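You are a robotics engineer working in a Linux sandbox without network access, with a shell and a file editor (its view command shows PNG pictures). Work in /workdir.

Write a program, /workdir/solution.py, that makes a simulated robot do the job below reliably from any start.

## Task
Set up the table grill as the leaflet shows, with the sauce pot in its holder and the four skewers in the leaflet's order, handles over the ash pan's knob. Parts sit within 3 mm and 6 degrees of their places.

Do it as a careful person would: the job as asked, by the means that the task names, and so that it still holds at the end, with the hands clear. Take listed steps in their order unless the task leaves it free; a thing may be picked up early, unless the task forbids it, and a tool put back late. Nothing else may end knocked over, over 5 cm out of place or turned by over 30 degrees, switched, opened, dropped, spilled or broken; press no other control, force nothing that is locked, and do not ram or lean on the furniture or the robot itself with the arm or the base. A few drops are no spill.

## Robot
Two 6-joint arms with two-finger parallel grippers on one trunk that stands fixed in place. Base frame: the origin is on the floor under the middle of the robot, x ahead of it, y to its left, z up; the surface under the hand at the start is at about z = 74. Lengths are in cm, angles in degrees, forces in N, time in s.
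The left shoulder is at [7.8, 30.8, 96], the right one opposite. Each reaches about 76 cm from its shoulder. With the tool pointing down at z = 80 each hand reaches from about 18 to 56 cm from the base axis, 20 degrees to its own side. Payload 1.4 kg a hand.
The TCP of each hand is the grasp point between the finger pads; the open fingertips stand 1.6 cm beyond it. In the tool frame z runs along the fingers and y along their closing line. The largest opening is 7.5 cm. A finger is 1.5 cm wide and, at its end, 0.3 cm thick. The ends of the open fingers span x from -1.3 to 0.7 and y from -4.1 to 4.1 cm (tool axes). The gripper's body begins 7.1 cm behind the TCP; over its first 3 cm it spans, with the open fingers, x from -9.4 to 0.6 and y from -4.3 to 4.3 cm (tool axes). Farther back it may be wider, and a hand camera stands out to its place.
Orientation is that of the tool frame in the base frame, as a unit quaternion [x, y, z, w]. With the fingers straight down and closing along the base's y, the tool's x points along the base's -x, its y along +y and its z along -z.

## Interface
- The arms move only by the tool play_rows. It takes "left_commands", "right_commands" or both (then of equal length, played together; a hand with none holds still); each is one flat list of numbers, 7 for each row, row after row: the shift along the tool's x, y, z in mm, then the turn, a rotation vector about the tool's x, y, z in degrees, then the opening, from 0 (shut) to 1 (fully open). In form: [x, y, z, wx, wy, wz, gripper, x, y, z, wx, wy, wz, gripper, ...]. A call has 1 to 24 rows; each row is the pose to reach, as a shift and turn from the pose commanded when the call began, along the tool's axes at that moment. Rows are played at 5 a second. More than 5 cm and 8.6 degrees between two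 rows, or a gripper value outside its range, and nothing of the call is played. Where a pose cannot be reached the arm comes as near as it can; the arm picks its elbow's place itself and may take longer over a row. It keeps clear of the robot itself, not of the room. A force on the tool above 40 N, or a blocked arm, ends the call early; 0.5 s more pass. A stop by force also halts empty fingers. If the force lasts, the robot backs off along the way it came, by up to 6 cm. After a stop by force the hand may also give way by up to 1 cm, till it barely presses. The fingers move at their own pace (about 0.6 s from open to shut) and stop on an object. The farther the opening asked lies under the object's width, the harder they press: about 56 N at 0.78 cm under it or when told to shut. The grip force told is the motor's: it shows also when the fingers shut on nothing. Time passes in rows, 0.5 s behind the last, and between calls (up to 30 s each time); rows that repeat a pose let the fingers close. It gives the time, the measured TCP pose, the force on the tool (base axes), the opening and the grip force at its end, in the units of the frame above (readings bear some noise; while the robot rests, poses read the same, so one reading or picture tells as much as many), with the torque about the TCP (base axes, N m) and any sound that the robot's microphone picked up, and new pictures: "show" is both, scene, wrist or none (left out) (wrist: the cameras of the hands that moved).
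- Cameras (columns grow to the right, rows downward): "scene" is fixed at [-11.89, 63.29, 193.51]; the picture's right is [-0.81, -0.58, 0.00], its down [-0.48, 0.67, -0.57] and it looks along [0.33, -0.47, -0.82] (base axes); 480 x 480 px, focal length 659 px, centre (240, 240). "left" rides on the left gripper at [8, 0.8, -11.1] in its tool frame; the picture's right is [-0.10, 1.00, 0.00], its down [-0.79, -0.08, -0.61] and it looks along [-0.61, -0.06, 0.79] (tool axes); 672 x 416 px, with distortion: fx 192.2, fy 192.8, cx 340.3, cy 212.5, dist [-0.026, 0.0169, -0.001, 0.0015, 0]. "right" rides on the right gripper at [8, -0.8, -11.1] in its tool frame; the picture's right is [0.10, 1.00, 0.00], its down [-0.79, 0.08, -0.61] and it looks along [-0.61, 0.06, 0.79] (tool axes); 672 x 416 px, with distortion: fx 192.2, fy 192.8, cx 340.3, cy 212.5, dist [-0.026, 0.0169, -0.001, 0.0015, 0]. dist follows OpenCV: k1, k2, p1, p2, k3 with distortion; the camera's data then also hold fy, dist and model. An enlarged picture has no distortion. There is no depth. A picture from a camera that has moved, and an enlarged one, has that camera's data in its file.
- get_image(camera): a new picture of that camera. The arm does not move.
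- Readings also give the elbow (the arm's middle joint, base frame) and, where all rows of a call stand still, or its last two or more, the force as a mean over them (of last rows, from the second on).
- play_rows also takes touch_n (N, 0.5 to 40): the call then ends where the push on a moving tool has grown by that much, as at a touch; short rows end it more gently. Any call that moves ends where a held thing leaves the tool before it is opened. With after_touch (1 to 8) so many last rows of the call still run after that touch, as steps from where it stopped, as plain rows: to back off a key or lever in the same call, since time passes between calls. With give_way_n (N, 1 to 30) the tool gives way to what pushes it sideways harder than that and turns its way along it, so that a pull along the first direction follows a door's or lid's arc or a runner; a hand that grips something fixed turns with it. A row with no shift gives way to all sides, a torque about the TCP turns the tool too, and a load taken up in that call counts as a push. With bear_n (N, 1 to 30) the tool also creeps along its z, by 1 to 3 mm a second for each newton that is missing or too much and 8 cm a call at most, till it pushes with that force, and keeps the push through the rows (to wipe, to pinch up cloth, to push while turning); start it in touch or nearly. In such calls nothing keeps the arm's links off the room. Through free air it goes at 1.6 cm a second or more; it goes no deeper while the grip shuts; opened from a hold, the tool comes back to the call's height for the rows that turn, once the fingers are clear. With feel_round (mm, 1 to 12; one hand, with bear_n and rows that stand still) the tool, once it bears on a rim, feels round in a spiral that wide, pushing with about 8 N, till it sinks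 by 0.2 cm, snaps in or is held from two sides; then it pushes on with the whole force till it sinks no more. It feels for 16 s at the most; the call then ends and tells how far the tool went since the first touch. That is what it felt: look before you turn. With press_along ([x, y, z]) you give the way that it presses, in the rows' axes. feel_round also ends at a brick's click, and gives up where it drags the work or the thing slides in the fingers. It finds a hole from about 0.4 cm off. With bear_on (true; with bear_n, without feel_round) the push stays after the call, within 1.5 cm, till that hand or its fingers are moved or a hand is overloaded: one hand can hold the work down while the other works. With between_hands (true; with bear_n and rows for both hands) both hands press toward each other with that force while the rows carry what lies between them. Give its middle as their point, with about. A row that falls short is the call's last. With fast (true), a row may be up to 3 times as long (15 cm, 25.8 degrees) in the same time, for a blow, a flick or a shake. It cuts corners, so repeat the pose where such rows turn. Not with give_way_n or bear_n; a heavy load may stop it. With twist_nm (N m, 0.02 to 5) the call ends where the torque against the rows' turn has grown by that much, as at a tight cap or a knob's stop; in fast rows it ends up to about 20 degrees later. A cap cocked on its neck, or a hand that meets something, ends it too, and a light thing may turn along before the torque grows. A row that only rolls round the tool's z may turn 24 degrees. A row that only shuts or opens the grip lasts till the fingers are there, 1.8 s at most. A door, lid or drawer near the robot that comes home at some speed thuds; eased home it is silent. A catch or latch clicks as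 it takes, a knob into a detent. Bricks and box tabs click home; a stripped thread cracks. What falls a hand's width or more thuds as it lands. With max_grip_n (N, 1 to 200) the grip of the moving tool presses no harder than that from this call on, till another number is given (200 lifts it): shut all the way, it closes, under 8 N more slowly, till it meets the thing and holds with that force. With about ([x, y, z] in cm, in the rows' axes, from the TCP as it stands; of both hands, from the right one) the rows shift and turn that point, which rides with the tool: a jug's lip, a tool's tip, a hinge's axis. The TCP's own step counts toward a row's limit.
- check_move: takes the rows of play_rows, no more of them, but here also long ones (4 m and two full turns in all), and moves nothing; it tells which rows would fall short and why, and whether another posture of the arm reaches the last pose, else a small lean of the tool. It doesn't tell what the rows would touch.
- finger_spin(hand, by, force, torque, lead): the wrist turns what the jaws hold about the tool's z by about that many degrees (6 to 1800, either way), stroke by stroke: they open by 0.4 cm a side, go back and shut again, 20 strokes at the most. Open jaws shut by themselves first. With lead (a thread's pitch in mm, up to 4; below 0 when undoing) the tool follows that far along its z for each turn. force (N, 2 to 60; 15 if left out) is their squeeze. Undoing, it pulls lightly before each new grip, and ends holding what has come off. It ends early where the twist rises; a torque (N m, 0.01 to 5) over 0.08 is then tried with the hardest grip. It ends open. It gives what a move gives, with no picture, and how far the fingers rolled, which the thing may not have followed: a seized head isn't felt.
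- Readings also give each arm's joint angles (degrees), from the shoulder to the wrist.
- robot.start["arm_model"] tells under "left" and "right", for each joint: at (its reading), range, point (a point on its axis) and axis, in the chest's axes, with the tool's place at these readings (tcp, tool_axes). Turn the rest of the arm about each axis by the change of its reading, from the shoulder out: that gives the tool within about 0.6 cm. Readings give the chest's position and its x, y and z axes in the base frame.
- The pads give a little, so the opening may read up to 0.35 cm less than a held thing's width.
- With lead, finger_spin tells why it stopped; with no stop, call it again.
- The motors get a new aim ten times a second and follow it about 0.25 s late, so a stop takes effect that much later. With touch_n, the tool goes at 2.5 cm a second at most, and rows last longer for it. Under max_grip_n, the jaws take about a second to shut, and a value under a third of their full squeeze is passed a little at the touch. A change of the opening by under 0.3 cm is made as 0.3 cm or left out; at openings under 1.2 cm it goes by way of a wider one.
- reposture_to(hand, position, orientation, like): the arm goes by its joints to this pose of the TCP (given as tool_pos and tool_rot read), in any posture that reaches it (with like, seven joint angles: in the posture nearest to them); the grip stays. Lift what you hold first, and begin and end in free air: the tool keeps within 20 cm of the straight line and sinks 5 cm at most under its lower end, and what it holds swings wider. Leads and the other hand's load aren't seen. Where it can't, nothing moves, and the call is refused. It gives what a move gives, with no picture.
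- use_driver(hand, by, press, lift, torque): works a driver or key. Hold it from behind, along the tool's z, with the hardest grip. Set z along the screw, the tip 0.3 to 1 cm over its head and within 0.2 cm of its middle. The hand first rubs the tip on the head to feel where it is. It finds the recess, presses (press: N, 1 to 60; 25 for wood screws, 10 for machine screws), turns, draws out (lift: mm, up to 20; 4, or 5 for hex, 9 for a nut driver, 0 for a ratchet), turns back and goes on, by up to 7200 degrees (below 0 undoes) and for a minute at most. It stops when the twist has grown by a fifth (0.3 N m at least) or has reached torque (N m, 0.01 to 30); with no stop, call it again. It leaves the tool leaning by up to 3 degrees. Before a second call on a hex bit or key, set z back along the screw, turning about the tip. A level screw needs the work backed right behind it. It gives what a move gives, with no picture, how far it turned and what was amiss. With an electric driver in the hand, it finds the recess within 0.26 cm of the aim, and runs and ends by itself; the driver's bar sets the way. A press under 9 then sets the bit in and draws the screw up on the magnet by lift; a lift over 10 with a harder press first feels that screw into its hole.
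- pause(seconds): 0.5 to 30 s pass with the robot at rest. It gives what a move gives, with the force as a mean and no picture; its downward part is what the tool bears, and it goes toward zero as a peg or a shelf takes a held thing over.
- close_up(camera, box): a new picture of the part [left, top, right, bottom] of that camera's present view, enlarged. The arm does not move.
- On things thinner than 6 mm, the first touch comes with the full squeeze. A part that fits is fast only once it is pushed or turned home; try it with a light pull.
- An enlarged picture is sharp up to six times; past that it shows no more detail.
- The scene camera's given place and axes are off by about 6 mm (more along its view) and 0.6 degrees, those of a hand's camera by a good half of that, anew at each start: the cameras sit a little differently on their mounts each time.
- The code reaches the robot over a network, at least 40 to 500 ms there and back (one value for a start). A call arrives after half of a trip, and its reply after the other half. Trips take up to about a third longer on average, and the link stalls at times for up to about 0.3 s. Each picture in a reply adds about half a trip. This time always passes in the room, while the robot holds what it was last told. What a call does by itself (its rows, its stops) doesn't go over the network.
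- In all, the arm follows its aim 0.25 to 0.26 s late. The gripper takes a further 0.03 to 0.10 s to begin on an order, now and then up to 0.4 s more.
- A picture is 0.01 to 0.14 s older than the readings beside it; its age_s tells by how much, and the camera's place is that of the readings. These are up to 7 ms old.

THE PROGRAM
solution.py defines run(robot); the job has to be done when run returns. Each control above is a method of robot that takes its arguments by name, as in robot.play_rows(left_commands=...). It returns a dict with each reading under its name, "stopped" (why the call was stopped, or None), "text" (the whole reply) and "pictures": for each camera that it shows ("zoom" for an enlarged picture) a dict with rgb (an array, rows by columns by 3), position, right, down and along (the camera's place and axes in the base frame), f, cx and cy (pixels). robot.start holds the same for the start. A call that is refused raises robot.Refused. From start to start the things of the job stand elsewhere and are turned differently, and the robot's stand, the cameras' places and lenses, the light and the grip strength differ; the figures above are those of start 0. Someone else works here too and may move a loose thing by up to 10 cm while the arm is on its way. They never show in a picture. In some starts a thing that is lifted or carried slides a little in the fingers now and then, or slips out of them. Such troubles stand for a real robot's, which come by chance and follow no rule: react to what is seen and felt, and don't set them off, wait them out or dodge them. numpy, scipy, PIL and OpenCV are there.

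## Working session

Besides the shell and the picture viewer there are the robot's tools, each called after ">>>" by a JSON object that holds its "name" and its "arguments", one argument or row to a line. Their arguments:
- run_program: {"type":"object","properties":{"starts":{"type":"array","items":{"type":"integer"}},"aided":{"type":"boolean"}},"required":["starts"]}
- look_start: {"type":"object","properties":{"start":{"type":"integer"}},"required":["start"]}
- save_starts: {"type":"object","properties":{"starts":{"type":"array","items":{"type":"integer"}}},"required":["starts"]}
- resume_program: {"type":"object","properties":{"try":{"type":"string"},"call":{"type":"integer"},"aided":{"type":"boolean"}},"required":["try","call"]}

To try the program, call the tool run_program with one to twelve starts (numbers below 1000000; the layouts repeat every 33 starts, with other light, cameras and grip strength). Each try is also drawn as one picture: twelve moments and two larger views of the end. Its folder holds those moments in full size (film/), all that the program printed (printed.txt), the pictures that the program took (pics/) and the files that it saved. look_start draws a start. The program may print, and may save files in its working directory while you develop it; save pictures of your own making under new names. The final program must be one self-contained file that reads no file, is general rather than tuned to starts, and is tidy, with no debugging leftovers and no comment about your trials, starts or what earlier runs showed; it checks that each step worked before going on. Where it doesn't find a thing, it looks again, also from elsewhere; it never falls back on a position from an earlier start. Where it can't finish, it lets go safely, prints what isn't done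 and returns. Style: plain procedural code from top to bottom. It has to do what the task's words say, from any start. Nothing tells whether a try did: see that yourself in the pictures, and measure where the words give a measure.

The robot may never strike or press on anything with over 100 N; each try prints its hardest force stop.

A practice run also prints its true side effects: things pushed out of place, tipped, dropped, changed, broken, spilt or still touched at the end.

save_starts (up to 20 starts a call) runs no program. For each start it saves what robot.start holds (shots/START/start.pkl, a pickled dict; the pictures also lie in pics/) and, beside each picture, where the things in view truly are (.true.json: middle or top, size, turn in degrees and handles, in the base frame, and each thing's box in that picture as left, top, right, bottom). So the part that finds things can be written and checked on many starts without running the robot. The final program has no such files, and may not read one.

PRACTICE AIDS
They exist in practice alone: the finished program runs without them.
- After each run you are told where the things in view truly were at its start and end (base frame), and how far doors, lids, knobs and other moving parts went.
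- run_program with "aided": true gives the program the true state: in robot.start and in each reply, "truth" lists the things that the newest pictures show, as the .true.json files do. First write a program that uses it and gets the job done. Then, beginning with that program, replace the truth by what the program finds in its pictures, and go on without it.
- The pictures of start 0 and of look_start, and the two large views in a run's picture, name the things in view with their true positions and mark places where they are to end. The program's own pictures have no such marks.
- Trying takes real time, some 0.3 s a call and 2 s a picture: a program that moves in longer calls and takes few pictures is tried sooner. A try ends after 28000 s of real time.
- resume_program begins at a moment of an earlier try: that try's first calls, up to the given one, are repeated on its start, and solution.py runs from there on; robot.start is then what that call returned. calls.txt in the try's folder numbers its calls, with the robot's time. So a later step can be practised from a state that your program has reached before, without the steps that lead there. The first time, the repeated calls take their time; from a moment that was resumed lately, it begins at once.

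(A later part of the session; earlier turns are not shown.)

```bash
cd /workdir; cat src/g_plan.py src/h_move.py
```

```text
# ---------------------------------------------------------------- the relief of the table, and grasps

CELL, CORNER, CELLS = 0.4, np.array([0.0, -104.0]), (280, 470)
PLATFORM = box(0, 16, -48, 48, TABLE, 85)


def relief(placed, margin=0.0):
    """The height of these (name, pose) pairs over each cell of the table, widened by a margin."""
    heights = np.full(CELLS, TABLE, np.float32)
    solids = [carry(T, solid.reshape(-1, 3)) for name, T in placed for solid in SHAPES[name]["bulk"]] + [PLATFORM.reshape(-1, 3)]
    for corners in sorted(solids, key=lambda corners: corners[:, 2].max()):
        outline = cv2.convexHull(np.rint((corners[:, :2] - CORNER)[:, ::-1] / CELL * 16).astype(np.int32))
        cv2.fillConvexPoly(heights, outline, float(corners[:, 2].max()), shift=4)
    size = 2 * int(round(margin / CELL)) + 1
    return cv2.dilate(heights, cv2.getStructuringElement(cv2.MORPH_ELLIPSE, (size, size)))


def under(grid, points):
    cells = np.clip((points[..., :2] - CORNER.astype(np.float32)) / CELL + 0.5, 0, np.array(CELLS, np.float32) - 1).astype(int)
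    return grid[cells[..., 0], cells[..., 1]]


def spread_out(poses, points):
    """The points as each of many poses carries them."""
    return in_camera(np.eye(4), poses, points)


def standing(job, leave=()):
    """The (name, pose) pairs of all things that no hand holds."""
    gone = [n for name in job.on if name in leave or job.on[name] in SIDE for n in with_load(job, name)]
    return [(name, where(job, name)) for name in job.place if name not in gone]


def wire(solids, step):
    """Points along the edges of solids."""
    points = []
    for low, high in solids:
        for a, b in [*zip(low, high), *zip(low, np.roll(low, 1, 0)), *zip(high, np.roll(high, 1, 0))]:
            points += list(np.linspace(a, b, int(np.linalg.norm(b - a) / step) + 2))
    points = np.array(points)
    return points[np.unique(np.rint(points / (0.6 * step)), axis=0, return_index=True)[1]]


BODY = wire(hand_solids(7.5)[-2:-1] + CAMERA_SOLIDS + [rod(-4.4, 0, 3.2, -14, -9.3, sides=8)], 2.0)
SKIN = {name: wire(shape["bulk"], 2.0) for name, shape in SHAPES.items()}


def finger_points(opening):
    solids = np.array(finger_solids(opening))
    return np.vstack([solids[[0, 6], 0].reshape(-1, 3), solids[:, 1].reshape(-1, 3), solids[[4, 5, 10, 11]].mean(1).reshape(-1, 3)])


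def pinch(point, heading, tilt, lean=0.0):
    """A tool whose fingers close across the heading and lean toward it by tilt."""
    return shift(*point) @ spin(2, heading) @ spin(0, lean) @ spin(1, -tilt) @ DOWN


def grasps_for(name):
    """Each grasp is the tool's pose on the thing, the thing's width there, the opening before it, and a cost."""
    tilts = (-12, 0, 12, 24, 35, 44)
    if name == "ash pan":
        grasps = [(pinch((0, -1.5, 2.5), h, t), 3.6, 5.4, abs(t) / 25) for h in (0, 180) for t in tilts[:-1]]
        grasps += [(pinch((0, -1.9, 1.9), h, t), 2.58, 4.4, 1 + abs(t) / 25) for h, t in ((90, -12), (90, 0), (90, 12), (-90, -12), (-90, 0))]
    elif name == "grate":
        grasps = [(pinch((0, 0, 2.4), h, t), 0.72, 2.8, abs(t) / 35) for h in (0, 180) for t in tilts]
        grasps += [(pinch((0, 0, 2.4), h, t), 3.8, 5.6, 0.8 + abs(t) / 35) for h in (-90, 90) for t in tilts]
    elif name in RAILS:
        grasps = [(pinch((x, 0, 5.0), h, t), 0.3, 2.2, abs(x) / 4 + abs(t) / 30) for x in (-4.8, 0, 4.8) for h in (0, 180) for t in tilts]
    elif name == "pot":
        grasps = [(pinch((0, 0, 3.4), h, t), 4.9, 6.8, t / 30) for h in range(0, 360, 30) for t in (0, 15, 30, 42)]
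    elif name == "grill":
        spots = [((x, y, 7.9), h, abs(x) / 12) for x in (-6, 0, 6) for y in (-6.31, 6.31) for h in (0, 180)]
        spots += [((x, 0, 7.9), h, 1.0) for x in (-10.81, 10.81) for h in (-90, 90)]
        grasps = [(pinch(p, h, t), 0.37, 2.8, cost + t / 30) for p, h, cost in spots for t in (0, 18, 36)]
    else:
        grasps = [(pinch((0, y, 0.5), h, t, lean), 1.58, 3.1, (-9.4 - y) / 4 + abs(t) / 35 + abs(lean) / 25 + (h < 0) / 3)
                  for y in (-9.4, -12.4) for h in (-90, 90) for t in tilts for lean in (-20, 0, 20)]
    return [dict(zip(("pose", "width", "opening", "cost"), grasp), number=k) for k, grasp in enumerate(grasps)]


GRASPS = {name: grasps_for(name) for name in ("grill", "ash pan", "grate", "pot", *RAILS, *FOODS)}


EXTREMES = np.array([(x, y * s, z) for x, y, z in ((0.6, 4.1, 1.6), (-1.3, 4.1, 1.6), (1, 5.4, -4.5), (-5.4, 5.4, -4.5), (-10, 6.4, -6.9), (9.9, 2, -11))
                     for s in (-1, 1)])


def reach_cost(job, hand, tools, rise=7.0):
    """The cost of holding the tool in each of these poses and a little above it; infinite out of reach or at the robot's body."""
    room = np.minimum(joint_room(joints_to(job, hand, tools)), joint_room(joints_to(job, hand, shift(0, 0, rise) @ tools)) + 2)
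    x, y, z = np.moveaxis(spread_out(tools, EXTREMES), 2, 0)
    body = np.minimum(np.maximum(x - 16.6, z - 85.6), np.hypot(x - 6, np.abs(y) - 30) - 7.5).min(1)
    return np.where((room > 5) & (body > 1), (np.maximum(15 - room, 0) / 7) ** 2 + np.maximum(2 - body, 0), np.inf)


def crowding(grids, tools, opening):
    """The cost of what stands close to the open hand in these poses; infinite where the hand would touch it."""
    fingers, body = spread_out(tools, finger_points(opening)), spread_out(tools, BODY)
    tight, wide = ((under(grids[k], fingers) > fingers[..., 2] + 0.15).any(1) | (under(grids[k + 1], body) > body[..., 2] - 0.6 - k).any(1)
                   for k in (0, 1))
    return np.where(tight, np.inf, wide * 1.5)


def surroundings(placed):
    return [relief(placed, margin) for margin in (0.0, 0.8, 1.6)]


def grasp_costs(job, name, poses, grids=None):
    """The cost of each hand's each grasp on a thing in each of these poses, among what the grids hold."""
    costs = np.zeros((2, len(GRASPS[name]), len(poses)))
    for k, grasp in enumerate(GRASPS[name]):
        tools = poses @ grasp["pose"]
        costs[:, k] = [reach_cost(job, hand, tools) + grasp["cost"] / 2 for hand in SIDE]
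        some = np.isfinite(costs[:, k]).any(0)
        if grids is not None and some.any():
            costs[:, k, some] += crowding(grids, tools[some], grasp["opening"])
    return costs


# ---------------------------------------------------------------- where the parts belong, and how they get there

RAIL_SEAT = 7.0
PAN_STOP, PAN_START = 4.4, 13.6


def seats_for(job, name):
    """The poses on the grill in which a part is in its place."""
    if name == "ash pan":
        return [shift(0, -6.5, 1.4)]
    if name == "grate":
        return [shift(0, 0, 4.58) @ spin(2, a) for a in (0, 180)]
    if name == "pot":
        return [shift(16, 0, 5.0) @ spin(2, a) for a in range(0, 360, 30)]
    if name in FOODS:
        return [shift(SLOTS[job.order.index(name)], 0, RAIL_SEAT + 4.66)]
    taken = [job.place[n][1, 3] for n in RAILS if n != name and job.on.get(n) == "grill"]
    return [shift(0, y, RAIL_SEAT) @ spin(2, a) for y in (-5, 5) if all(abs(y - other) > 5 for other in taken) for a in (0, 180)]


def seat_costs(job, name, grills, seat, grids=None):
    """The cost of each hand's each grasp for bringing a part to a seat, for each of these poses of the grill."""
    if name != "ash pan":
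        return grasp_costs(job, name, grills @ seat, grids)
    return np.maximum(*(grasp_costs(job, name, grills @ shift(0, -out, 0.3) @ seat, grids) for out in (PAN_STOP, PAN_START)))


def lifting_costs(job, name):
    """The cost of each hand's each grasp on a thing as it stands; of a held thing, only the present grasp is to be had."""
    hand = job.on[name]
    if hand not in SIDE:
        return grasp_costs(job, name, where(job, name)[None], surroundings(standing(job, [name])))[..., 0] + job.setbacks[name]
    costs = np.full(job.setbacks[name].shape, np.inf)
    costs[list(SIDE).index(hand), job.grasp[hand]["number"]] = 0
    return costs


def seating_costs(job, name, grill):
    """The costs for each hand, grasp and seat, with the grill in this pose."""
    load = with_load(job, "grill")
    grids = surroundings([(n, grill @ inv(where(job, "grill")) @ T if n in load else T) for n, T in standing(job, [name])])
    return np.concatenate([seat_costs(job, name, grill[None], seat, grids) for seat in seats_for(job, name)], 2) + job.setbacks[name][..., None]


def cheapest(costs):
    """The least cost, and the hand, the grasp's number and any further index that go with it."""
    side, *rest = np.unravel_index(costs.argmin(), costs.shape)
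    return costs.min(), list(SIDE)[side], *rest


def filled(x0, x1, y0, y1, step=2.0):
    return flats(np.linspace(x0, x1, int((x1 - x0) / step) + 2), np.linspace(y0, y1, int((y1 - y0) / step) + 2), [0], 0)[:, :3, 3]


def footprint(name):
    low, high = SHAPES[name]["corners"].min(0), SHAPES[name]["corners"].max(0)
    if name == "ash pan":
        return np.vstack([filled(-8, 8, -0.3, 12), filled(-1.3, 1.3, -3.1, 0)])
    return SKIN[name] if name == "pot" else filled(low[0], high[0], low[1], high[1])


def distances(taken):
    """For each cell the distance to the nearest cell that is taken."""
    return np.minimum(cv2.distanceTransform((~taken).astype(np.uint8), cv2.DIST_L2, 5) * CELL, 50)


def parking(job, name, seating, barred=None):
    """The best way to set a thing down elsewhere on the table, so that it can go to its seat from there."""
    x0, x1, y0, y1 = job.table
    here, others = where(job, name), standing(job, [name])
    spots = flats(np.arange(x0 + 2, min(x1, 66), 2.0), np.arange(y0, y1, 2.0), yaw_of(here) + np.arange(0, 360, 30),
                  TABLE + (1.4 if name in FOODS else 0))
    spots = spots[np.linalg.norm(spots[:, :2, 3] - here[:2, 3], axis=1) < 45]
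    taken = relief(others) > TABLE + 0.1
    points = spread_out(spots, footprint(name))
    room = under(distances(taken if barred is None else taken | barred), points).min(1)
    inside = np.all((points[..., :2] > [x0, y0]) & (points[..., :2] < [x1, y1]), (1, 2))
    extra = np.maximum(3.5 - room, 0) / 2 + np.linalg.norm(spots[:, :2, 3] - here[:2, 3], axis=1) / 25
    index = np.flatnonzero(inside & (room > 1.2))
    index = index[np.argsort(extra[index])[:1500]]
    if not len(index):
        return np.inf, None, None, None
    there = grasp_costs(job, name, spots[index], surroundings(others))
    onward = (there + seating.min(2)[..., None]).min((0, 1))
    cost, hand, grasp, spot = cheapest(lifting_costs(job, name)[..., None] + there + onward + extra[index])
    return cost, hand, GRASPS[name][grasp], spots[index[spot]]


# ---------------------------------------------------------------- where the grill has to stand, and its way there

PARTS = ("ash pan", "grate", *RAILS, "pot", *FOODS)
GRILL_LOW = np.vstack([filled(-11, 11, -6.5, 6.5), [(x, y, 0) for x in (-12.6, 12.6) for y in (-5.6, 5.6)]])
GRILL_HIGH = np.vstack([rod(16, 0, 2.8, 0, 0, sides=10)[0], [(13, 0, 0), (16, 0, 0)]])
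LANE = np.vstack([filled(-8.5, 8.5, -21, -6.5), filled(-4, 4, -25, -21)])
SECOND_GRASP = 5.0


def working_costs(job, grills):
    """How hard the rest of the job is with the grill in each of these poses."""
    total, middle = np.zeros(len(grills)), flat(50, 0, 0)
    grids = surroundings([("grill", middle)])
    for name in PARTS:
        if job.on[name] == "grill":
            continue
        live, lifting, costs = np.isfinite(total), lifting_costs(job, name)[..., None], []
        for seat in seats_for(job, name)[::3 if name == "pot" else 1]:
            held = middle @ (shift(0, -PAN_STOP, 0.3) if name == "ash pan" else np.eye(4)) @ seat
            tight = np.array([crowding(grids, (held @ grasp["pose"])[None], grasp["opening"]) for grasp in GRASPS[name]])
            seating = seat_costs(job, name, grills[live], seat) + tight
            again = np.inf if name in RAILS else SECOND_GRASP + 3 * (name in FOODS)
            costs.append(np.minimum((lifting + seating).min((0, 1)), 1.5 * seating.min((0, 1)) + again))
        costs = np.array(costs)
        total[live] += costs.reshape(-1, 2, live.sum()).min(1).mean(0) if name in RAILS else costs.min(0)
        if not np.isfinite(total).any():
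            break
    return total


def grill_ways(job, loose):
    """The cheapest way for the grill for each choice of loose things to clear away, as (cost, those things, its poses)."""
    here, (x0, x1, _, _) = where(job, "grill"), job.table
    axes = [here[k, 3] + 2.0 * np.arange(min((low - here[k, 3]) // 2, 0), max((high - here[k, 3]) // 2, 0) + 1)
            for k, low, high in ((0, 34, 60), (1, -36, 14))] + [yaw_of(here) + np.arange(0, 360, 10.0)]
    grills = flats(*axes)
    number = np.arange(len(grills)).reshape([len(axis) for axis in axes])
    start = number[np.abs(axes[0] - here[0, 3]).argmin(), np.abs(axes[1] - here[1, 3]).argmin(), 0]
    low, high, lane = (spread_out(grills, points) for points in (GRILL_LOW, GRILL_HIGH, LANE))
    rooms, lanes = {}, {}
    for name in ["fixed"] + loose:
        heights = relief(standing(job, loose + ["grill"]) if name == "fixed" else [(name, where(job, name))])
        clear = distances(heights > TABLE + 0.1)
        room = np.minimum(under(clear, low).min(1), under(distances(heights > TABLE + 3.5), high).min(1))
        if name == "fixed":
            room = np.minimum(room, np.minimum(low[..., 0].min(1) - x0 + 2.5, x1 + 6 - low[..., 0].max(1)))
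        rooms[name] = np.where(room >= min(1.6, max(room[start] - 0.3, 0.1)), room, 0)
        lanes[name] = (under(clear, lane).min(1) > 1.2) | (name == "ash pan") | (job.on["ash pan"] == "grill")
    ends = np.zeros(number.shape, bool)
    ends[np.unravel_index(start, number.shape)[0] % 2::2, np.unravel_index(start, number.shape)[1] % 2::2, ::2] = True
    ends = ends.ravel() & (rooms["fixed"] > 0) & lanes["fixed"]
    work = np.full(len(grills), np.inf)
    work[ends] = working_costs(job, grills[ends])
    steps = []
    for i, j, k in itertools.product((-1, 0, 1), repeat=3):
        a = number[max(-i, 0):len(axes[0]) - max(i, 0), max(-j, 0):len(axes[1]) - max(j, 0)]
        b = np.roll(number, (-i, -j, -k), (0, 1, 2))[max(-i, 0):len(axes[0]) - max(i, 0), max(-j, 0):len(axes[1]) - max(j, 0)]
        steps.append(np.c_[a.ravel(), b.ravel(), np.full(a.size, 0.2 * np.sqrt(i * i + j * j + k * k) + 1e-6)])
    steps = np.vstack(steps)
    a, b = steps[:, 0].astype(int), steps[:, 1].astype(int)
    ways = []
    for cleared in (c for count in range(len(loose) + 1) for c in itertools.combinations(loose, count)):
        kept = [name for name in rooms if name not in cleared]
        room = np.min([rooms[name] for name in kept], 0)
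        tight, free = np.maximum(4 - room, 0), room[b] > 0
        graph = csr_matrix((steps[free, 2] * (1 + tight[b[free]]), (a[free], b[free])), (len(grills),) * 2)
        length, before = dijkstra(graph, indices=start, return_predecessors=True)
        cost = np.where(np.all([lanes[name] for name in kept], 0), work + length + (length > 0) * (5 + tight), np.inf)
        way = [cost.argmin()]
        while np.isfinite(cost.min()) and way[-1] != start:
            way.append(before[way[-1]])
        ways.append((cost.min() + sum(2.5 if name == "pot" else 4 for name in cleared), cleared, grills[way[::-1]]))
    return sorted((way for way in ways if np.isfinite(way[0])), key=lambda way: way[0])


def swept(way):
    """The cells that the grill passes over on its way, with the lane that the ash pan needs at its end."""
    taken = np.zeros(CELLS, np.uint8)
    for points in [*spread_out(way, GRILL_LOW), *spread_out(way, GRILL_HIGH), carry(way[-1], LANE)]:
        cv2.fillConvexPoly(taken, cv2.convexHull(np.rint((points[:, :2] - CORNER)[:, ::-1] / CELL).astype(np.int32)), 1)
    return distances(taken > 0) < 1.2


def grill_plan(job):
    """The grill's way and the moves that clear it, each as (name, hand, grasp, spot); None if there is none."""
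    loose = [name for name in PARTS if job.on[name] is None and name not in job.lost and np.isfinite(lifting_costs(job, name).min())]
    for _, cleared, way in grill_ways(job, loose):
        known, moves = dict(job.place), []
        for name in sorted(cleared, key=lambda name: SHAPES[name]["radius"]):
            seating = np.concatenate([seat_costs(job, name, way[-1:], seat) for seat in seats_for(job, name)], 2)
            cost, hand, grasp, spot = parking(job, name, np.where(np.isfinite(seating), seating, 3 * SECOND_GRASP), swept(way))
            if not np.isfinite(cost):
                break
            moves.append((name, hand, grasp, spot))
            job.place[name] = spot
        job.place = known
        if len(moves) == len(cleared):
            return way, moves
    return None
# ---------------------------------------------------------------- moving the arms
#
# job.aim[hand] is the pose last commanded. The joints stick within a band round their command; rocking the command across
# that band, by FRICTION degrees either way, makes them follow its middle.

FRICTION = np.array([0.45, 1.2, -1.0, -0.85, 0.62, 0.6])


def held_by(job, hand):
    return next((name for name in job.on if job.on[name] == hand), None)


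def play(job, hand, aims, **options):
    """Command these poses, one row each; a call that is stopped raises RuntimeError."""
    for first in range(0, len(aims), 24):
        batch = aims[first:first + 24]
        rows = [np.r_[to_six(inv(job.aim[hand]) @ T) * [10, 10, 10, 1, 1, 1], job.opening[hand] / 7.5] for T in batch]
        job.reply = job.robot.play_rows(**{hand + "_commands": np.ravel(rows).tolist()}, **options)
        job.aim[hand] = read_pose(job.reply, hand) if "out of reach" in job.reply["text"] else batch[-1]
        if job.reply["stopped"]:
            job.aim[hand], load = read_pose(job.reply, hand), held_by(job, hand)
            if load and "left the tool" in job.reply["stopped"]:
                lose(job, load)
            raise RuntimeError(f"the {hand} arm was stopped: {job.reply['stopped']}")


def aim_for(job, hand, T):
    """The command that brings the tool truly to this pose, or near it within the joints' limits."""
    return tool_at(hand, np.clip(joints_to(job, hand, T), LOW + 2, HIGH - 2))


def between(A, B, pace, turn):
    distance, angle = gap(A, B)
    count = int(max(distance / pace, angle / turn)) + 1
    return [blend(A, B, (k + 1) / count) for k in range(count)]


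def rocked(hand, aims, sizes):
    signs = np.where(np.arange(len(aims)) % 4 < 2, 1.0, -1.0)
    band = FRICTION * [1, max(np.hypot(aims[-1][0, 3] - 6, aims[-1][1, 3] - 30 * SIDE[hand]) / 44, 1), 1, 1, 1, 1]
    return [tool_at(hand, joints_for(hand, T) + sign * size * band) for T, sign, size in zip(aims, signs, sizes)] + aims[-1:]


def settle(job, hand):
    """Bring a hand in free air to rest in the middle of its joints' bands."""
    play(job, hand, rocked(hand, [job.aim[hand]] * 14, np.linspace(1.7, 0.9, 14)))
    job.aim[hand] = read_pose(job.reply, hand)


def glide_to_aim(job, hand, aim, pace=0.3):
    path = between(job.aim[hand], aim, pace, 3 * pace)
    play(job, hand, rocked(hand, path + [aim] * 12, np.r_[np.full(len(path), 1.25), np.linspace(1.5, 0.9, 12)]))


def glide(job, hand, T, pace=0.3):
    """Move the tool slowly and exactly along a straight line to a true pose."""
    glide_to_aim(job, hand, aim_for(job, hand, T), pace)


def miss(job, hand, T):
    """How far the ends of the load, or the fingertips, are from where this pose of the tool has them: sideways and in height."""
    load, points = held_by(job, hand), np.array([(1.0, 1, 0), (1, -1, 0), (-1, 1, 0), (-1, -1, 0)]) * 3
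    if load:
        points = carry(job.place[load], SHAPES[load]["middle"] + points * np.ptp(SHAPES[load]["corners"], axis=0) / 7)
    off = carry(tool_pose(job, hand), points) - carry(T, points)
    return np.array([np.linalg.norm(off[:, :2], axis=1).max(), np.abs(off[:, 2]).max()])


def reach(job, hand, T, within, tries=4):
    """Glide to a true pose and take up what the joints lag behind, unless something holds the hand back."""
    for turn in range(tries):
        glide(job, hand, T, 0.5 if gap(tool_pose(job, hand), T)[0] > 3 else 0.3)
        lag = gap(job.aim[hand], read_pose(job.reply, hand))[0]
        TRACE('  reach', miss(job, hand, T), read_pose(job.reply, hand)[:3, 3] - job.aim[hand][:3, 3])
        if np.all(miss(job, hand, T) < within) or lag > 0.9:
            break
        job.aim[hand] = blend(job.aim[hand], read_pose(job.reply, hand), 0.7 if turn == 0 else 0.5)


def set_fingers(job, hand, opening, force=60):
    job.opening[hand] = opening
    play(job, hand, [job.aim[hand]] * 3, max_grip_n=force)
    return job.reply[hand + "_opening"]


def headroom(job, hand, tools, margin):
    """For each pose of the tool, how high the hand and its load are over what stands within a margin of them."""
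    load = held_by(job, hand)
    points = spread_out(tools, np.vstack([BODY, finger_points(7.5)] + ([carry(job.place[load], SKIN[load])] if load else [])))
    return (points[..., 2] - under(relief(standing(job), margin), points)).min(1)


def travel(job, hand, T):
    """Take the hand and what it holds to a true pose, over everything that stands in the way."""
    a, b = joints_to(job, hand, tool_pose(job, hand)), joints_to(job, hand, T)
    path = np.array([corrected(hand, job.error[hand], q) for q in np.linspace(a, b, int(np.abs(b - a).max() / 2.5) + 2)])
    lifts = np.maximum(3.5 - headroom(job, hand, path, 2.4), 0)
    lifts = np.minimum(np.maximum.accumulate(lifts), np.maximum.accumulate(lifts[::-1])[::-1])
    lifts = np.max([lifts, np.r_[lifts[1:], 0], np.r_[0, lifts[:-1]]], 0)
    aims = [job.aim[hand]]
    for k, P in enumerate([shift(0, 0, lift) @ P for lift, P in zip(lifts, path)] + [T]):
        aims += between(aims[-1], aim_for(job, hand, P), 2.0 if k in (0, len(path)) else 3.5, 6.0)
        aims += aims[-1:] * 2 * (k in (0, len(path) - 1))
    job.travelled = True
    play(job, hand, aims[1:])


def stand_aside(job, hand):
    T = aimed(hand, (22, 50 * SIDE[hand], 100))
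    if gap(tool_pose(job, hand), T)[0] > 6:
        travel(job, hand, T)


def go(job, hand, T):
    stand_aside(job, OTHER[hand])
    travel(job, hand, T)
    settle(job, hand)
```

```bash
cd /workdir; cat src/i_look.py
```

```text
# ---------------------------------------------------------------- looking

TILES = ([0, 0, 336, 208], [336, 0, 672, 208])


def zoom(job, hand, window):
    return job.robot.close_up(camera=hand, box=[int(side) for side in window])["pictures"]["zoom"]


def take_view(job, hand, windows, whole=True):
    shots = ([job.robot.get_image(camera=hand)["pictures"][hand]] if whole else []) + [zoom(job, hand, window) for window in windows]
    tool = tool_pose(job, hand)
    return {"hand": hand, "joints": read_joints(job.reply, hand), "tool": tool, "guess": tool, "slack": (0.6, 0.6, 0.6, 1.5, 1.5, 1.5),
            "cover": hull(hand_solids(job.reply[hand + "_opening"], 0.25)), "pictures": [prepare(shot, job.mount[hand]) for shot in shots]}


def window_on(job, hand, points, least=170):
    """The part of the hand's picture that shows these points."""
    pixels = project(job.lens[hand], carry(inv(tool_pose(job, hand) @ job.mount[hand]), points))
    low, high = np.clip([pixels.min(0) - 12, pixels.max(0) + 12], 0, [672, 416])
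    size = np.array([1, 416 / 672]) * np.clip(np.max((high - low) * [1, 672 / 416]), least, 400)
    corner = np.clip((low + high - size) / 2, 0, [672, 416] - size)
    return [*corner, *(corner + size)]


def outline_points(job, hand, names):
    """Points on the named things that the hand does not hide from its camera."""
    tool = tool_pose(job, hand)
    points = np.vstack([carry(where(job, name), SKIN[name]) for name in names])
    seen = carry(inv(tool @ job.mount[hand]), points)
    shown = in_frame(job.lens[hand], seen) & (seen[:, 1] < 0.25 * seen[:, 2])
    return points[shown] if shown.any() else points


def align(job, view, pictures):
    """The view's tool, turned so that the edges of the things on the table lie about where the pictures have edges."""
    camera, steps = view["tool"] @ pictures[0]["mount"], np.arange(-4, 4.1, 0.5)
    turns = np.array(list(itertools.product(steps, steps, (-2, -1, 0, 1, 2))))
    R, scores, total = Rotation.from_rotvec(turns, degrees=True).as_matrix().astype(np.float32), 0, 1e-6
    for picture in pictures:
        rows = []
        for name, T in standing(job, job.lost):
            index = edges_in_view(picture, camera, SHAPES[name], T, blockers_of(job, view, [name]))
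            seen, _, _, lengths = edge_lines(picture, inv(camera) @ T, SHAPES[name], index)
            rows += list(np.c_[seen, SHAPES[name]["runs"][index] @ (inv(camera) @ T)[:3, :3].T, lengths * (0.3 if name == "grate" else 1)])
        if len(rows) > 30:
            rows = np.array(rows, np.float32)
            length = rows[:, 6].sum()
            rows = rows[np.searchsorted(np.cumsum(rows[:, 6]), (np.arange(300) + 0.5) / 300 * length)]
            scores += edge_scores(picture, 1 if picture["f"] < 300 else 2, rows[:, :3] @ R, rows[:, 3:6] @ R).mean(1) * length
            total += length
    return camera @ pose(R[np.argmax(scores / total - 0.002 * np.sum(turns ** 2, 1))]) @ inv(pictures[0]["mount"])


def register(job, view, pictures, tries=6):
    """Find the pose of the view's tool among the things on the table, as they are known."""
    names = [name for name, _ in standing(job, job.lost)]
    rigid, rng, best = {name: [0.01] * 6 for name in names}, np.random.default_rng(0), (-1, view["tool"])
    for k in range(tries):
        start = {**view, "tool": view["guess"] @ shift(*rng.normal(0, 0.6 * (k > 0), 3)), "pictures": pictures}
        start["tool"] = start["tool"] if k == 1 else align(job, start, pictures)
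        poses, shares = match(job, [start], names, (0.7, 0.6, 0.5, 0.4, 0.3, 0.25), slack=rigid)
        mark = sum(share * length for share, length in shares.values()) / (sum(length for _, length in shares.values()) + 1)
        best = max(best, (mark, poses[0]), key=lambda pair: pair[0])
        if mark > 0.7:
            break
    TRACE('  register', k, best[0], to_six(inv(view["guess"]) @ best[1]))
    view["tool"] = best[1]


def follow_slide(job, view, name):
    """Allow for a held thing having slid or swung between the fingers, if the view fits clearly better that way."""
    view, held = {**view, "guess": view["tool"], "slack": [0.001] * 6}, job.place[name]
    slides = np.array([shift(x, 0, z) @ spin(1, a) for x in np.arange(-1.5, 1.6, 0.3) for z in np.arange(-1.5, 1.6, 0.3) for a in np.arange(-30, 31, 2)])
    poses = view["tool"] @ slides @ held
    found = []
    for k in [len(poses) // 2] + best_apart(poses, edge_votes(job, [view], name, poses, 1), 3, 0.8, 5):
        job.place[name] = inv(view["tool"]) @ poses[k]
        slack = {name: (0.4, 0.03, 0.4, 0.3, 3, 0.3)} if found else None
        fitted, shares = match(job, [view], [name], (0.3, 0.25, 0.2, 0.15, 0.1, 0.08), slack=slack)
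        found.append((*shares.get(name, (0, 0)), inv(fitted[0]) @ fitted[name]))
        if found[0][0] > 0.72:
            break
    share, length, _ = found[0]
    better = [trial for trial in found if trial[0] > max(share + 0.06, 0.5) and trial[1] > max(0.7 * length, 350)]
    job.place[name] = max(better, key=lambda trial: trial[0])[2] if better else held
    if better: TRACE('  SLID', name, np.array([t[0] for t in found]), to_six(job.place[name] @ inv(held)))


def look(job, hand, focus):
    """Improve all poses by a new view with a close-up of the focus; things that are not where they were are sought in it.

    Returns the names of the things that it shows in their known places.
    """
    view = take_view(job, hand, [window_on(job, hand, outline_points(job, hand, focus))])
    names, load = [name for name in job.place if name not in job.lost], held_by(job, hand)
    if load and load != "grill":
        follow_slide(job, view, load)
    moved = np.abs(view["joints"] - job.last_seen_at.get(hand, 999)).max()
    for doubt in [min(0.15 + moved / 60, 0.6)] * (not job.travelled) + [1.0]:
        view["slack"] = np.array([0.6, 0.6, 0.6, 1.5, 1.5, 1.5]) * doubt
        if doubt == 1:
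            register(job, view, view["pictures"][:1], 4)
        poses, shares = match(job, [view], names, (0.5, 0.4, 0.3, 0.25, 0.2, 0.15, 0.1, 0.08), slack={n: slack_of(job, n, doubt) for n in names})
        seen = [name for name in shares if shares[name][0] > (0.3 if name in (*RAILS, "skewer rest") else 0.42)]
        if set(focus) <= {*seen, load}:
            break
    missed = [name for name, (share, length) in shares.items() if name not in seen and (name in focus or share < 0.22 and length > 700)]
    if missed:
        view["tool"] = poses[0]
        poses, _ = match(job, [view], seen, (0.3, 0.2, 0.1, 0.08), slack={n: slack_of(job, n, doubt) for n in names})
    adopt(job, [view], poses, seen)
    learn_error(job, view)
    job.travelled = False
    job.unsure -= set(seen) & set(focus)
    TRACE_LOOK(job, view, shares, focus)
    for name in missed:
        if job.on[name] is None:
            job.lost.update(with_load(job, name))
            seek(job, [view], name)
    return seen


def seek(job, views, name):
    """Search the views for a lost thing near its last place, and for what it carried."""
    if enter(job, views, name, job.place.get(name) if job.on.get(name) is None else where(job, name)):
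        job.lost -= set(with_load(job, name))
    return name in job.place and name not in job.lost


def viewpoint(job, target, turn=0):
    """The hand and the tool's pose for a good view of a point on the table; turn picks among several."""
    hand = "left" if (target[1] > -4) != (turn % 3 == 2 and abs(target[1]) < 25) else "right"
    hand = OTHER[hand] if held_by(job, hand) else hand
    away = unit(np.r_[target[:2] - [6, 30 * SIDE[hand]], 0])
    tools = np.array([aimed(hand, np.r_[(target - away * back)[:2], z], tilt, (0, 30, 0, -30)[turn % 4])
                      for back in np.arange(-4, 40, 4.0) for z in (96, 100, 104) for tilt in (0, 10, 20, 30)])
    seen = (np.linalg.inv(tools @ job.mount[hand]) @ np.r_[target, 1])[:, :3]
    cost = np.abs(seen[:, 1] / seen[:, 2] + 0.33) * 8 + np.abs(np.linalg.norm(seen, axis=1) - 36) / 8 + reach_cost(job, hand, tools, 0)
    cost[headroom(job, hand, tools, 4) < 3] = np.inf
    return hand, tools[cost.argmin()]


def search(job, name):
    """Look for a thing from several sides: round its last place if it had one, and else all over the table."""
    last = [where(job, name)[:3, 3] * [1, 1, 0] + [0, 0, TABLE]] * 3 if name in job.place else []
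    for turn, target in enumerate(last + [np.array([x, y, TABLE]) for x, y in ((45, -45), (45, -8), (45, 30), (65, 15), (65, -30), (30, -20))]):
        hand, T = viewpoint(job, target, turn if turn < len(last) else 0)
        job.opening[hand] = 7.5
        go(job, hand, T)
        view = take_view(job, hand, TILES)
        register(job, view, view["pictures"])
        improve(job, [view])
        learn_error(job, view)
        if enter(job, [view], name) if turn >= len(last) else seek(job, [view], name):
            job.lost -= set(with_load(job, name))
            return
    raise RuntimeError(f"the {name} is not to be found")


def learn_mount(job, hand, pictures):
    """Where the camera truly sits on the hand, from close-ups of the open fingertips."""
    ties = [(None, "tool", np.eye(4), [0.001] * 6), (None, "tips", np.eye(4), (0.3, 0.3, 0.3, 0.05, 0.05, 0.05))]
    poses, shares = fit({"tool": np.eye(4), "tips": np.eye(4)}, ties, [(picture, "tool", "tips", FINGERTIPS, ()) for picture in pictures],
                        (0.35, 0.3, 0.25, 0.2, 0.15, 0.1, 0.07, 0.05))
    TRACE('mount', hand, to_six(poses["tips"]), shares)
    if shares["tips"][0] > 0.4:
        job.mount[hand] = inv(poses["tips"]) @ job.mount[hand]


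def survey(job, sideways=26):
    """Find the things from two poses of each hand. Returns the views."""
    near, far = [], []
    for hand in SIDE:
        views, tips = [], []
        for x, z, tilt in ((27, 105, 12), (42, 108, 24)):
            go(job, hand, shift(x, sideways * SIDE[hand], z) @ spin(1, -tilt) @ DOWN)
            views.append(take_view(job, hand, TILES, False))
            tips.append(prepare(zoom(job, hand, [230, 160, 450, 296]), job.mount[hand]))
        learn_mount(job, hand, tips)
        for picture in views[0]["pictures"] + views[1]["pictures"]:
            picture["mount"] = job.mount[hand]
        learn_wood(job, views[0])
        near.append(views[0])
        far.append(views[1])
    TRACE_SAVE('survey', job, (near, far))
    return take_in(job, near, far)


def take_in(job, near, far):
    views = anchor(job, [{**view, "slack": (0.5, 0.5, 0.5, 3, 3, 3)} for view in far])
    if views:
        improve(job, views, (0.6, 0.5, 0.4, 0.3, 0.3, 0.2))
        for view in views:
            learn_error(job, view)
        for view in near:
            if view["hand"] in job.last_seen_at:
                view["tool"] = view["guess"] = corrected(view["hand"], job.error[view["hand"]], view["joints"])
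                view["slack"] = (0.3, 0.3, 0.3, 0.8, 0.8, 0.8)
                register(job, view, view["pictures"])
                views.append(view)
        improve(job, views)
        for name in ("ash pan", "rail stand", "skewer rest", "grate", "pot", "leaflet", *RAILS, *FOODS):
            enter(job, views, name)
    return views


# The foods' printed colours against the paper: brightness, red over green and green over blue (logarithms).
PRINTED = {"sausage": (-0.8, 0.45, 0.05), "maize": (-0.65, 0.2, 0.45), "pepper": (-0.9, -0.15, 0.2), "cheese": (-0.25, 0.02, 0.12)}


def printed_order(job, view, picture):
    """The four foods from left to right in the leaflet's last panel, and how badly their colours fit."""
    u, w = np.meshgrid(np.arange(7, 26, 0.1), np.arange(15, -1, -0.1))
    seen = carry(inv(view["tool"] @ picture["mount"]) @ where(job, "leaflet") @ BOARD, np.stack([u, 0 * u, w], -1))
    shown = in_frame(picture, seen)
    if shown.mean() < 0.4:
        return np.inf, None
    tint = tints(sample(picture["tones"][0], project(picture, seen)))
    paper = shown & (tint[..., 0] > np.percentile(tint[shown][:, 0], 50))
    patches = cv2.blur(tint - np.median(tint[paper], 0), (5, 13)) + 9 * ~shown[..., None]
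    misfit = {food: np.sum(((patches - colour) / [0.3, 0.1, 0.1]) ** 2, -1) for food, colour in PRINTED.items()}
    best = min((sum(misfit[food][:, k * step:k * step + 130] for k, food in enumerate(order)).min(), order)
               for order in itertools.permutations(FOODS) for step in range(12, 18))
    TRACE('order', best)
    return best
```

```bash
cd /workdir; cat src/j_work.py src/z_run.py
```

```text
# ---------------------------------------------------------------- taking things and letting them go

def goal(job, hand, base, T, rise=0.0):
    """The tool's pose that brings its load, or the empty tool, above the pose T on a base thing (None for the table)."""
    load = held_by(job, hand)
    return shift(0, 0, rise) @ (where(job, base) @ T if base else T) @ (inv(job.place[load]) if load else np.eye(4))


def home_in(job, hand, base, T, rise, within, tries=3):
    """Move to that goal, then look and correct. within and the result: the miss sideways and in height."""
    for _ in range(tries):
        reach(job, hand, goal(job, hand, base, T, rise), np.array(within) * 0.8, 3)
        blocked = miss(job, hand, goal(job, hand, base, T, rise))[1] > 0.7
        watch(job, hand, [name for name in (base, held_by(job, hand)) if name])
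        left = miss(job, hand, goal(job, hand, base, T, rise))
        TRACE('home', base, held_by(job, hand), rise, left)
        if np.all(left < within) or blocked:
            break
    return left


def watch(job, hand, focus):
    """Look, and make sure that the things in focus are where they should be."""
    seen = look(job, hand, focus)
    for name in focus:
        if name not in seen and job.on[name] != hand:
            raise RuntimeError(f"the {name} is not seen where it was")


def close_on(job, hand, name, grasp):
    job.opening[hand], job.grasp[hand], job.attempt = grasp["opening"], grasp, (name, hand, grasp["number"])
    go(job, hand, goal(job, hand, name, grasp["pose"], 7))
    watch(job, hand, [name])
    home_in(job, hand, name, grasp["pose"], 3.6, (0.4, 0.7), 2)
    if home_in(job, hand, name, grasp["pose"], 0, (0.22, 0.35)).max() > 0.7:
        raise RuntimeError(f"the fingers do not get round the {name}")
    off = to_six(inv(tool_pose(job, hand)) @ where(job, name) @ grasp["pose"])
    width = set_fingers(job, hand, 0, 18 if name == "pot" else 60)
    TRACE('closed', name, width, off)
    if not grasp["width"] - 0.5 < width < grasp["width"] + 0.35:
        set_fingers(job, hand, grasp["opening"])
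        raise RuntimeError(f"the fingers did not get the {name}")
    put(job, name, hand, from_six(off * [1, 0, 1, 0, 1, 0]) @ inv(grasp["pose"]))


def pick(job, hand, name, grasp):
    if job.on[name] != hand:
        close_on(job, hand, name, grasp)
        glide(job, hand, shift(0, 0, 3.5) @ tool_pose(job, hand), 0.25)


def let_go(job, hand, base, T):
    """Open the fingers, with the load at the pose T on a base thing, and draw the hand up."""
    name = held_by(job, hand)
    put(job, name, base, T)
    job.unsure.add(name)
    set_fingers(job, hand, min(job.grasp[hand]["opening"], job.grasp[hand]["width"] + 1.4))
    glide(job, hand, shift(0, 0, 4.5) @ tool_pose(job, hand), 0.4)
    set_fingers(job, hand, 7.5)
    if name not in look(job, hand, [name, base] if base else [name]) and job.on[name] == base:
        lose(job, name)


def set_down(job, hand, spot):
    go(job, hand, goal(job, hand, None, spot, 6))
    watch(job, hand, [held_by(job, hand)])
    home_in(job, hand, None, spot, 1.2, (0.7, 0.6), 2)
    glide(job, hand, goal(job, hand, None, spot, -0.4))
    let_go(job, hand, None, spot)


# ---------------------------------------------------------------- the parts into their places

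ENTRY = {"grate": 4.6, "pot": 0.9, **dict.fromkeys(RAILS, 2.25), **dict.fromkeys(FOODS, 1.6)}


def look_from_beside(job, hand, seat, rise):
    """Hold the load beside the grill, where it does not hide it, and look."""
    tools = np.array([goal(job, hand, "grill", shift(0, y, 0) @ seat, rise) for y in (-11, 11, -7, 7, 0)])
    cameras = carry(inv(where(job, "grill")), (tools @ job.mount[hand])[:, :3, 3])
    costs = np.minimum(reach_cost(job, hand, tools, 0), 20) + np.abs(cameras[:, 1]) / 8 + [0, 0, 2, 2, 5]
    go(job, hand, tools[np.argmin(costs + 50 * (headroom(job, hand, tools, 2.4) < 2))])
    watch(job, hand, ["grill", held_by(job, hand)])


def lower_into(job, hand, base, seat):
    """Bring the load down into its seat: over the opening, a little way in, and then home."""
    name = held_by(job, hand)
    if name == "grate":
        look_from_beside(job, hand, seat, ENTRY[name] + 3.5)
    else:
        go(job, hand, goal(job, hand, base, seat, ENTRY[name] + 4))
        watch(job, hand, [base, name])
    for _ in range(4):
        home_in(job, hand, base, seat, ENTRY[name] + 1.0, (0.2, 0.5))
        entered = home_in(job, hand, base, seat, max(ENTRY[name] - 1.0, 0), (0.5, 0.55), 1)[1] < 0.55
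        if entered and (name == "pot" or home_in(job, hand, base, seat, 0.35, (0.3 if name in RAILS else 0.15, 0.35))[1] < 0.6):
            glide(job, hand, goal(job, hand, base, seat, -0.25), 0.15)
            return let_go(job, hand, base, seat)
    raise RuntimeError(f"the {name} does not go into its place")


def slide_in_pan(job, hand, seat):
    before = shift(0, -PAN_START, 0.35) @ seat
    go(job, hand, goal(job, hand, "grill", before, 10))
    watch(job, hand, ["grill", "ash pan"])
    home_in(job, hand, "grill", before, 2.5, (0.7, 0.9), 2)
    home_in(job, hand, "grill", before, 0, (0.3, 0.2), 4)
    try:
        for out in (10.5, PAN_STOP):
            if home_in(job, hand, "grill", shift(0, -out, 0.3) @ seat, 0, (0.5, 0.4), 2)[0] > 0.9:
                raise RuntimeError("the ash pan does not go into its slot")
    except RuntimeError:
        if held_by(job, hand):
            glide(job, hand, goal(job, hand, "grill", before))
        raise
    glide(job, hand, goal(job, hand, "grill", shift(0, -PAN_STOP, -0.1) @ seat))
    let_go(job, hand, "grill", shift(0, -PAN_STOP, 0) @ seat)


def push_pan(job):
    """Push the ash pan home by its knob, with the fingers shut."""
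    out = -6.5 - job.place["ash pan"][1, 3]
    pushes = np.array([pinch((0, -10.2, 4.1), heading, tilt) for heading in (0, 180) for tilt in (0, 12, 24, 35)])
    grill, grids = where(job, "grill"), surroundings(standing(job, ["ash pan"]))
    costs = [sum(reach_cost(job, hand, grill @ shift(0, -y, 0) @ pushes) + crowding(grids, grill @ shift(0, -y, 0) @ pushes, 0)
                 for y in (0, out + 1.5)) + np.tile([0, 0.3, 0.6, 0.9], 2) for hand in SIDE]
    cost, hand, k = cheapest(np.array(costs))
    if not np.isfinite(cost):
        raise RuntimeError("the ash pan's knob is out of reach")
    job.opening[hand] = 0
    go(job, hand, goal(job, hand, "grill", shift(0, -out - 1.5, 0) @ pushes[k], 6))
    watch(job, hand, ["grill", "ash pan"])
    home_in(job, hand, "grill", shift(0, -out - 1.5, 0) @ pushes[k], 0, (0.5, 0.35), 2)
    for beyond in (0.5, 1.1, 1.8):
        glide(job, hand, goal(job, hand, "grill", shift(0, beyond, 0) @ pushes[k]), 0.25)
        lag = (inv(where(job, "grill")) @ tool_pose(job, hand))[1, 3] - pushes[k][1, 3]
        job.place["ash pan"][1, 3] = -6.5 + min(lag, 0)
        job.unsure.add("ash pan")
        look(job, hand, ["grill", "ash pan"])
        TRACE('push', beyond, lag, to_six(job.place["ash pan"]))
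        if job.place["ash pan"][1, 3] > -6.62:
            break
    glide(job, hand, goal(job, hand, "grill", shift(0, -1.5, 0) @ pushes[k]))


def misplacement(job, name):
    """How far a part on the grill is from its nearest seat: along the grill's axes in cm, and in degrees."""
    T, middle = job.place[name], SHAPES[name]["middle"] * (name not in FOODS)
    seats = [seat @ spin(2, yaw_of(inv(seat) @ T)) for seat in seats_for(job, name)] if name == "pot" else seats_for(job, name)
    return min((np.r_[carry(T, middle) - carry(seat, middle), gap(seat, T)[1]] for seat in seats), key=lambda off: np.linalg.norm(off * [1, 1, 1, 0.05]))


def seated(job, name):
    """Whether a part is in its place; the limits are tight in the directions in which its seat does not hold it."""
    if job.on.get(name) != "grill" or name in job.lost:
        return False
    limits = {"ash pan": (1, 0.17, 1, 5), "grate": (0.2, 0.2, 0.35, 3), "pot": (0.4, 0.4, 0.4, 6)}.get(name, (0.45, 0.17 if name in FOODS else 0.5, 0.4, 6))
    return np.all(np.abs(misplacement(job, name)) < np.maximum(limits, 0.15 + 0.05 * job.placings[name]))


# ---------------------------------------------------------------- dragging the grill, and a grate that lies too far away

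def drag_grill(job, way):
    """Pull the grill by a wall along as much of its way as one grasp allows."""
    total = np.cumsum(grasp_costs(job, "grill", way, surroundings(standing(job, ["grill"]))), 2)
    steps = np.isfinite(total).sum(2)
    mean = np.take_along_axis(total, np.maximum(steps - 1, 0)[..., None], 2)[..., 0] / np.maximum(steps, 1)
    _, hand, k = cheapest(np.where(steps > 1, mean + 0.5 * (len(way) - steps) + 2 * (steps < len(way)), np.inf))
    count = steps[list(SIDE).index(hand), k]
    if count < 2:
        raise RuntimeError("the grill is out of reach")
    close_on(job, hand, "grill", GRASPS["grill"][k])
    for n, T in enumerate([*way[1:count], way[count - 1]]):
        lead = T @ inv(resting(where(job, "grill")))
        reading = read_pose(job.reply, hand)
        step = aim_for(job, hand, lead @ tool_pose(job, hand)) @ inv(reading)
        aim = step @ job.aim[hand]
        if gap(aim, step @ reading)[0] > 6:
            break
        glide_to_aim(job, hand, aim, 0.5)
        if n % 3 == 2:
            look(job, hand, ["grill"])
        TRACE('drag', n, to_six(inv(T) @ where(job, "grill")), 'lag', to_six(inv(job.aim[hand]) @ read_pose(job.reply, hand)), job.reply[hand + "_opening"], job.reply[hand + "_force"])
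    glide_to_aim(job, hand, read_pose(job.reply, hand), 0.5)
    look(job, hand, ["grill"])
    let_go(job, hand, None, resting(where(job, "grill")))


def ready_grill(job):
    """Bring the grill to where its slot is free and all its places are within reach."""
    plan = grill_plan(job)
    if plan is None:
        raise RuntimeError("there is no room to work at the grill")
    way, moves = plan
    TRACE('plan', len(way), to_six(way[-1]), [m[:2] for m in moves])
    for name, hand, grasp, spot in moves:
        pick(job, hand, name, grasp)
        set_down(job, hand, spot)
    while len(way) > 1:
        drag_grill(job, way)
        here = where(job, "grill")
        nearest = np.argmin([np.linalg.norm(gap(here, T) * np.array([1, 0.2])) for T in way])
        if nearest == 0:
            raise RuntimeError("the grill does not move")
        way = np.array([here, *way[nearest + 1:]])
    job.ready = True


def draw_grate(job):
    """Draw the grate nearer with the tips of the shut fingers between its bars."""
    here, others = where(job, "grate"), standing(job, ["grate"])
    clear, grids, best = distances(relief(others) > TABLE + 0.1), surroundings(others), (np.inf,)
    for heading in np.arange(-60, 61, 10):
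        way = np.array([flat(0, 0, heading, 0) @ shift(-d, 0, 0) @ flat(0, 0, -heading, 0) @ here for d in np.arange(0, 15.0, 2)])
        room = np.minimum.accumulate(under(clear, spread_out(way[1:], footprint("grate"))).min(1))
        lifting = grasp_costs(job, "grate", way[1:], grids).min((0, 1))
        costs = np.where(room > 1, lifting + np.maximum(4 - room, 0) / 2 + np.arange(len(room)) / 12, np.inf)
        toward = here[:3, :3].T @ unit(way[1, :3, 3] - here[:3, 3])
        tip = toward / np.abs(toward / [7.5, 3.4, 1]).max()
        for hand, tilt in itertools.product(SIDE, (30, 38, 46)):
            tools = np.array([pinch(carry(T, tip), heading, tilt) @ shift(-0.52, 0, -1.55) for T in way[[0, costs.argmin() + 1]]])
            cost = costs.min() + np.sum(reach_cost(job, hand, tools, 3) + crowding(grids, shift(0, 0, 0.3) @ tools, 0)) + tilt / 100
            if cost < best[0]:
                best = cost, hand, inv(here) @ tools[0], way[costs.argmin() + 1]
    if len(best) == 1:
        raise RuntimeError("the grate is out of reach")
    _, hand, hook, end = best
    job.opening[hand] = 0
    go(job, hand, goal(job, hand, "grate", hook, 5))
    watch(job, hand, ["grate"])
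    home_in(job, hand, "grate", hook, 1.5, (0.45, 0.4), 2)
    start = goal(job, hand, "grate", hook)
    glide(job, hand, shift(0, 0, -0.6) @ start)
    pull = end[:3, 3] - here[:3, 3]
    glide(job, hand, shift(*pull + unit(pull) * 1.2 - 0.6 * UP) @ start, 0.3)
    glide(job, hand, shift(0, 0, 6) @ tool_pose(job, hand), 0.5)
    job.place["grate"] = shift(*pull) @ where(job, "grate")
    job.lost.add("grate")
def new_job(robot):
    start = robot.start
    job = SimpleNamespace(robot=robot, reply=start, on={}, place={}, lost=set(), unsure=set(), grasp={}, wood={}, last_seen_at={},
                          travelled=True, attempt=None, order=None, table=None)
    job.placings = dict.fromkeys(PARTS, 0)
    job.setbacks = {name: np.zeros((2, len(grasps))) for name, grasps in GRASPS.items()}
    job.aim = {hand: read_pose(start, hand) for hand in SIDE}
    job.opening = {hand: 7.5 for hand in SIDE}
    job.error = {hand: np.zeros(12) for hand in SIDE}
    job.doubt = {hand: np.diag(ERROR_AT_FIRST ** 2) for hand in SIDE}
    start = {**start, "pictures": start.get("pictures") if start["t"] < 1 else {h: robot.get_image(camera=h)["pictures"][h] for h in SIDE}}  # TRACE
    job.mount = {hand: inv(job.aim[hand]) @ given_pose(start["pictures"][hand]) for hand in SIDE}
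    job.lens = {hand: {"f": shot["f"], "centre": np.array([shot["cx"], shot["cy"]]), "size": np.array(shot["rgb"].shape[1::-1])}
                for hand, shot in start["pictures"].items()}
    TRACE_START(job)
    return job


def bring(job, name):
    """Take a part one step further toward its place."""
    if name == "ash pan" and job.on[name] == "grill":
        return push_pan(job)
    seating = seating_costs(job, name, where(job, "grill"))
    cost, hand, k, seat = cheapest(lifting_costs(job, name)[..., None] + seating)
    TRACE('bring', name, cost, hand, k, seat)
    if cost > SECOND_GRASP and name not in RAILS:
        detour, *move = parking(job, name, seating)
        if detour + SECOND_GRASP < cost:
            pick(job, move[0], name, move[1])
            return set_down(job, move[0], move[2])
    if not np.isfinite(cost):
        return draw_grate(job) if name == "grate" and np.isfinite(seating.min()) else ready_grill(job)
    seat = seats_for(job, name)[seat]
    pick(job, hand, name, GRASPS[name][k])
    return slide_in_pan(job, hand, seat) if name == "ash pan" else lower_into(job, hand, "grill", seat)


def find_all(job):
    views = survey(job)
    for name in ("grill", "ash pan", "rail stand", "skewer rest", "grate", "pot", "leaflet", *RAILS, *FOODS):
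        if name not in job.place:
            search(job, name)
    misfit, job.order = min((printed_order(job, view, picture) for view in views for picture in view["pictures"]), key=lambda pair: pair[0])
    corners = np.vstack([carry(where(job, name), SHAPES[name]["corners"]) for name in job.place if name not in ("leaflet", *FOODS)])
    job.table = corners[:, 0].min() - 2, corners[:, 0].max(), corners[:, 1].min() - 2, corners[:, 1].max() + 2


def recover(job):
    """After a setback: mark the grasp that was tried, let the grill go, and draw both hands up."""
    if job.attempt:
        name, hand, number = job.attempt
        job.setbacks[name][list(SIDE).index(hand), number] += 2
    for hand in SIDE:
        if held_by(job, hand) == "grill":
            let_go(job, hand, None, resting(where(job, "grill")))
        if tool_pose(job, hand)[2, 3] < TABLE + 20:
            glide(job, hand, shift(0, 0, 5) @ tool_pose(job, hand), 0.4)


def next_step(job):
    """Do the next thing that the job needs. Returns whether there was one."""
    name = next((name for name in PARTS if not seated(job, name)), None)
    TRACE_STATE(job, name)
    needed = ("grill", "rail stand", "skewer rest", *PARTS) if name == "ash pan" else ("grill", job.on.get(name), name)
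    lost = [thing for thing in needed if thing in job.lost]
    if lost:
        search(job, lost[0])
    elif not job.ready:
        ready_grill(job)
    elif name:
        bring(job, name)
        job.placings[name] += job.on[name] == "grill"
        TRACE('done', name, misplacement(job, name) if job.on[name] == "grill" else None)
    return bool(lost or name)


def run(robot):
    job = new_job(robot)
    job.ready = False
    TRACE_RESUME(job)
    if not job.place:
        find_all(job)
    troubles = 0
    for _ in range(30):
        try:
            job.attempt = None
            if not next_step(job):
                break
        except (RuntimeError, robot.Refused) as trouble:
            print(trouble)
            TRACE('TROUBLE', trouble)
            troubles += 1
            if troubles > 3:
                break
            recover(job)
    for hand in SIDE:
        stand_aside(job, hand)
```

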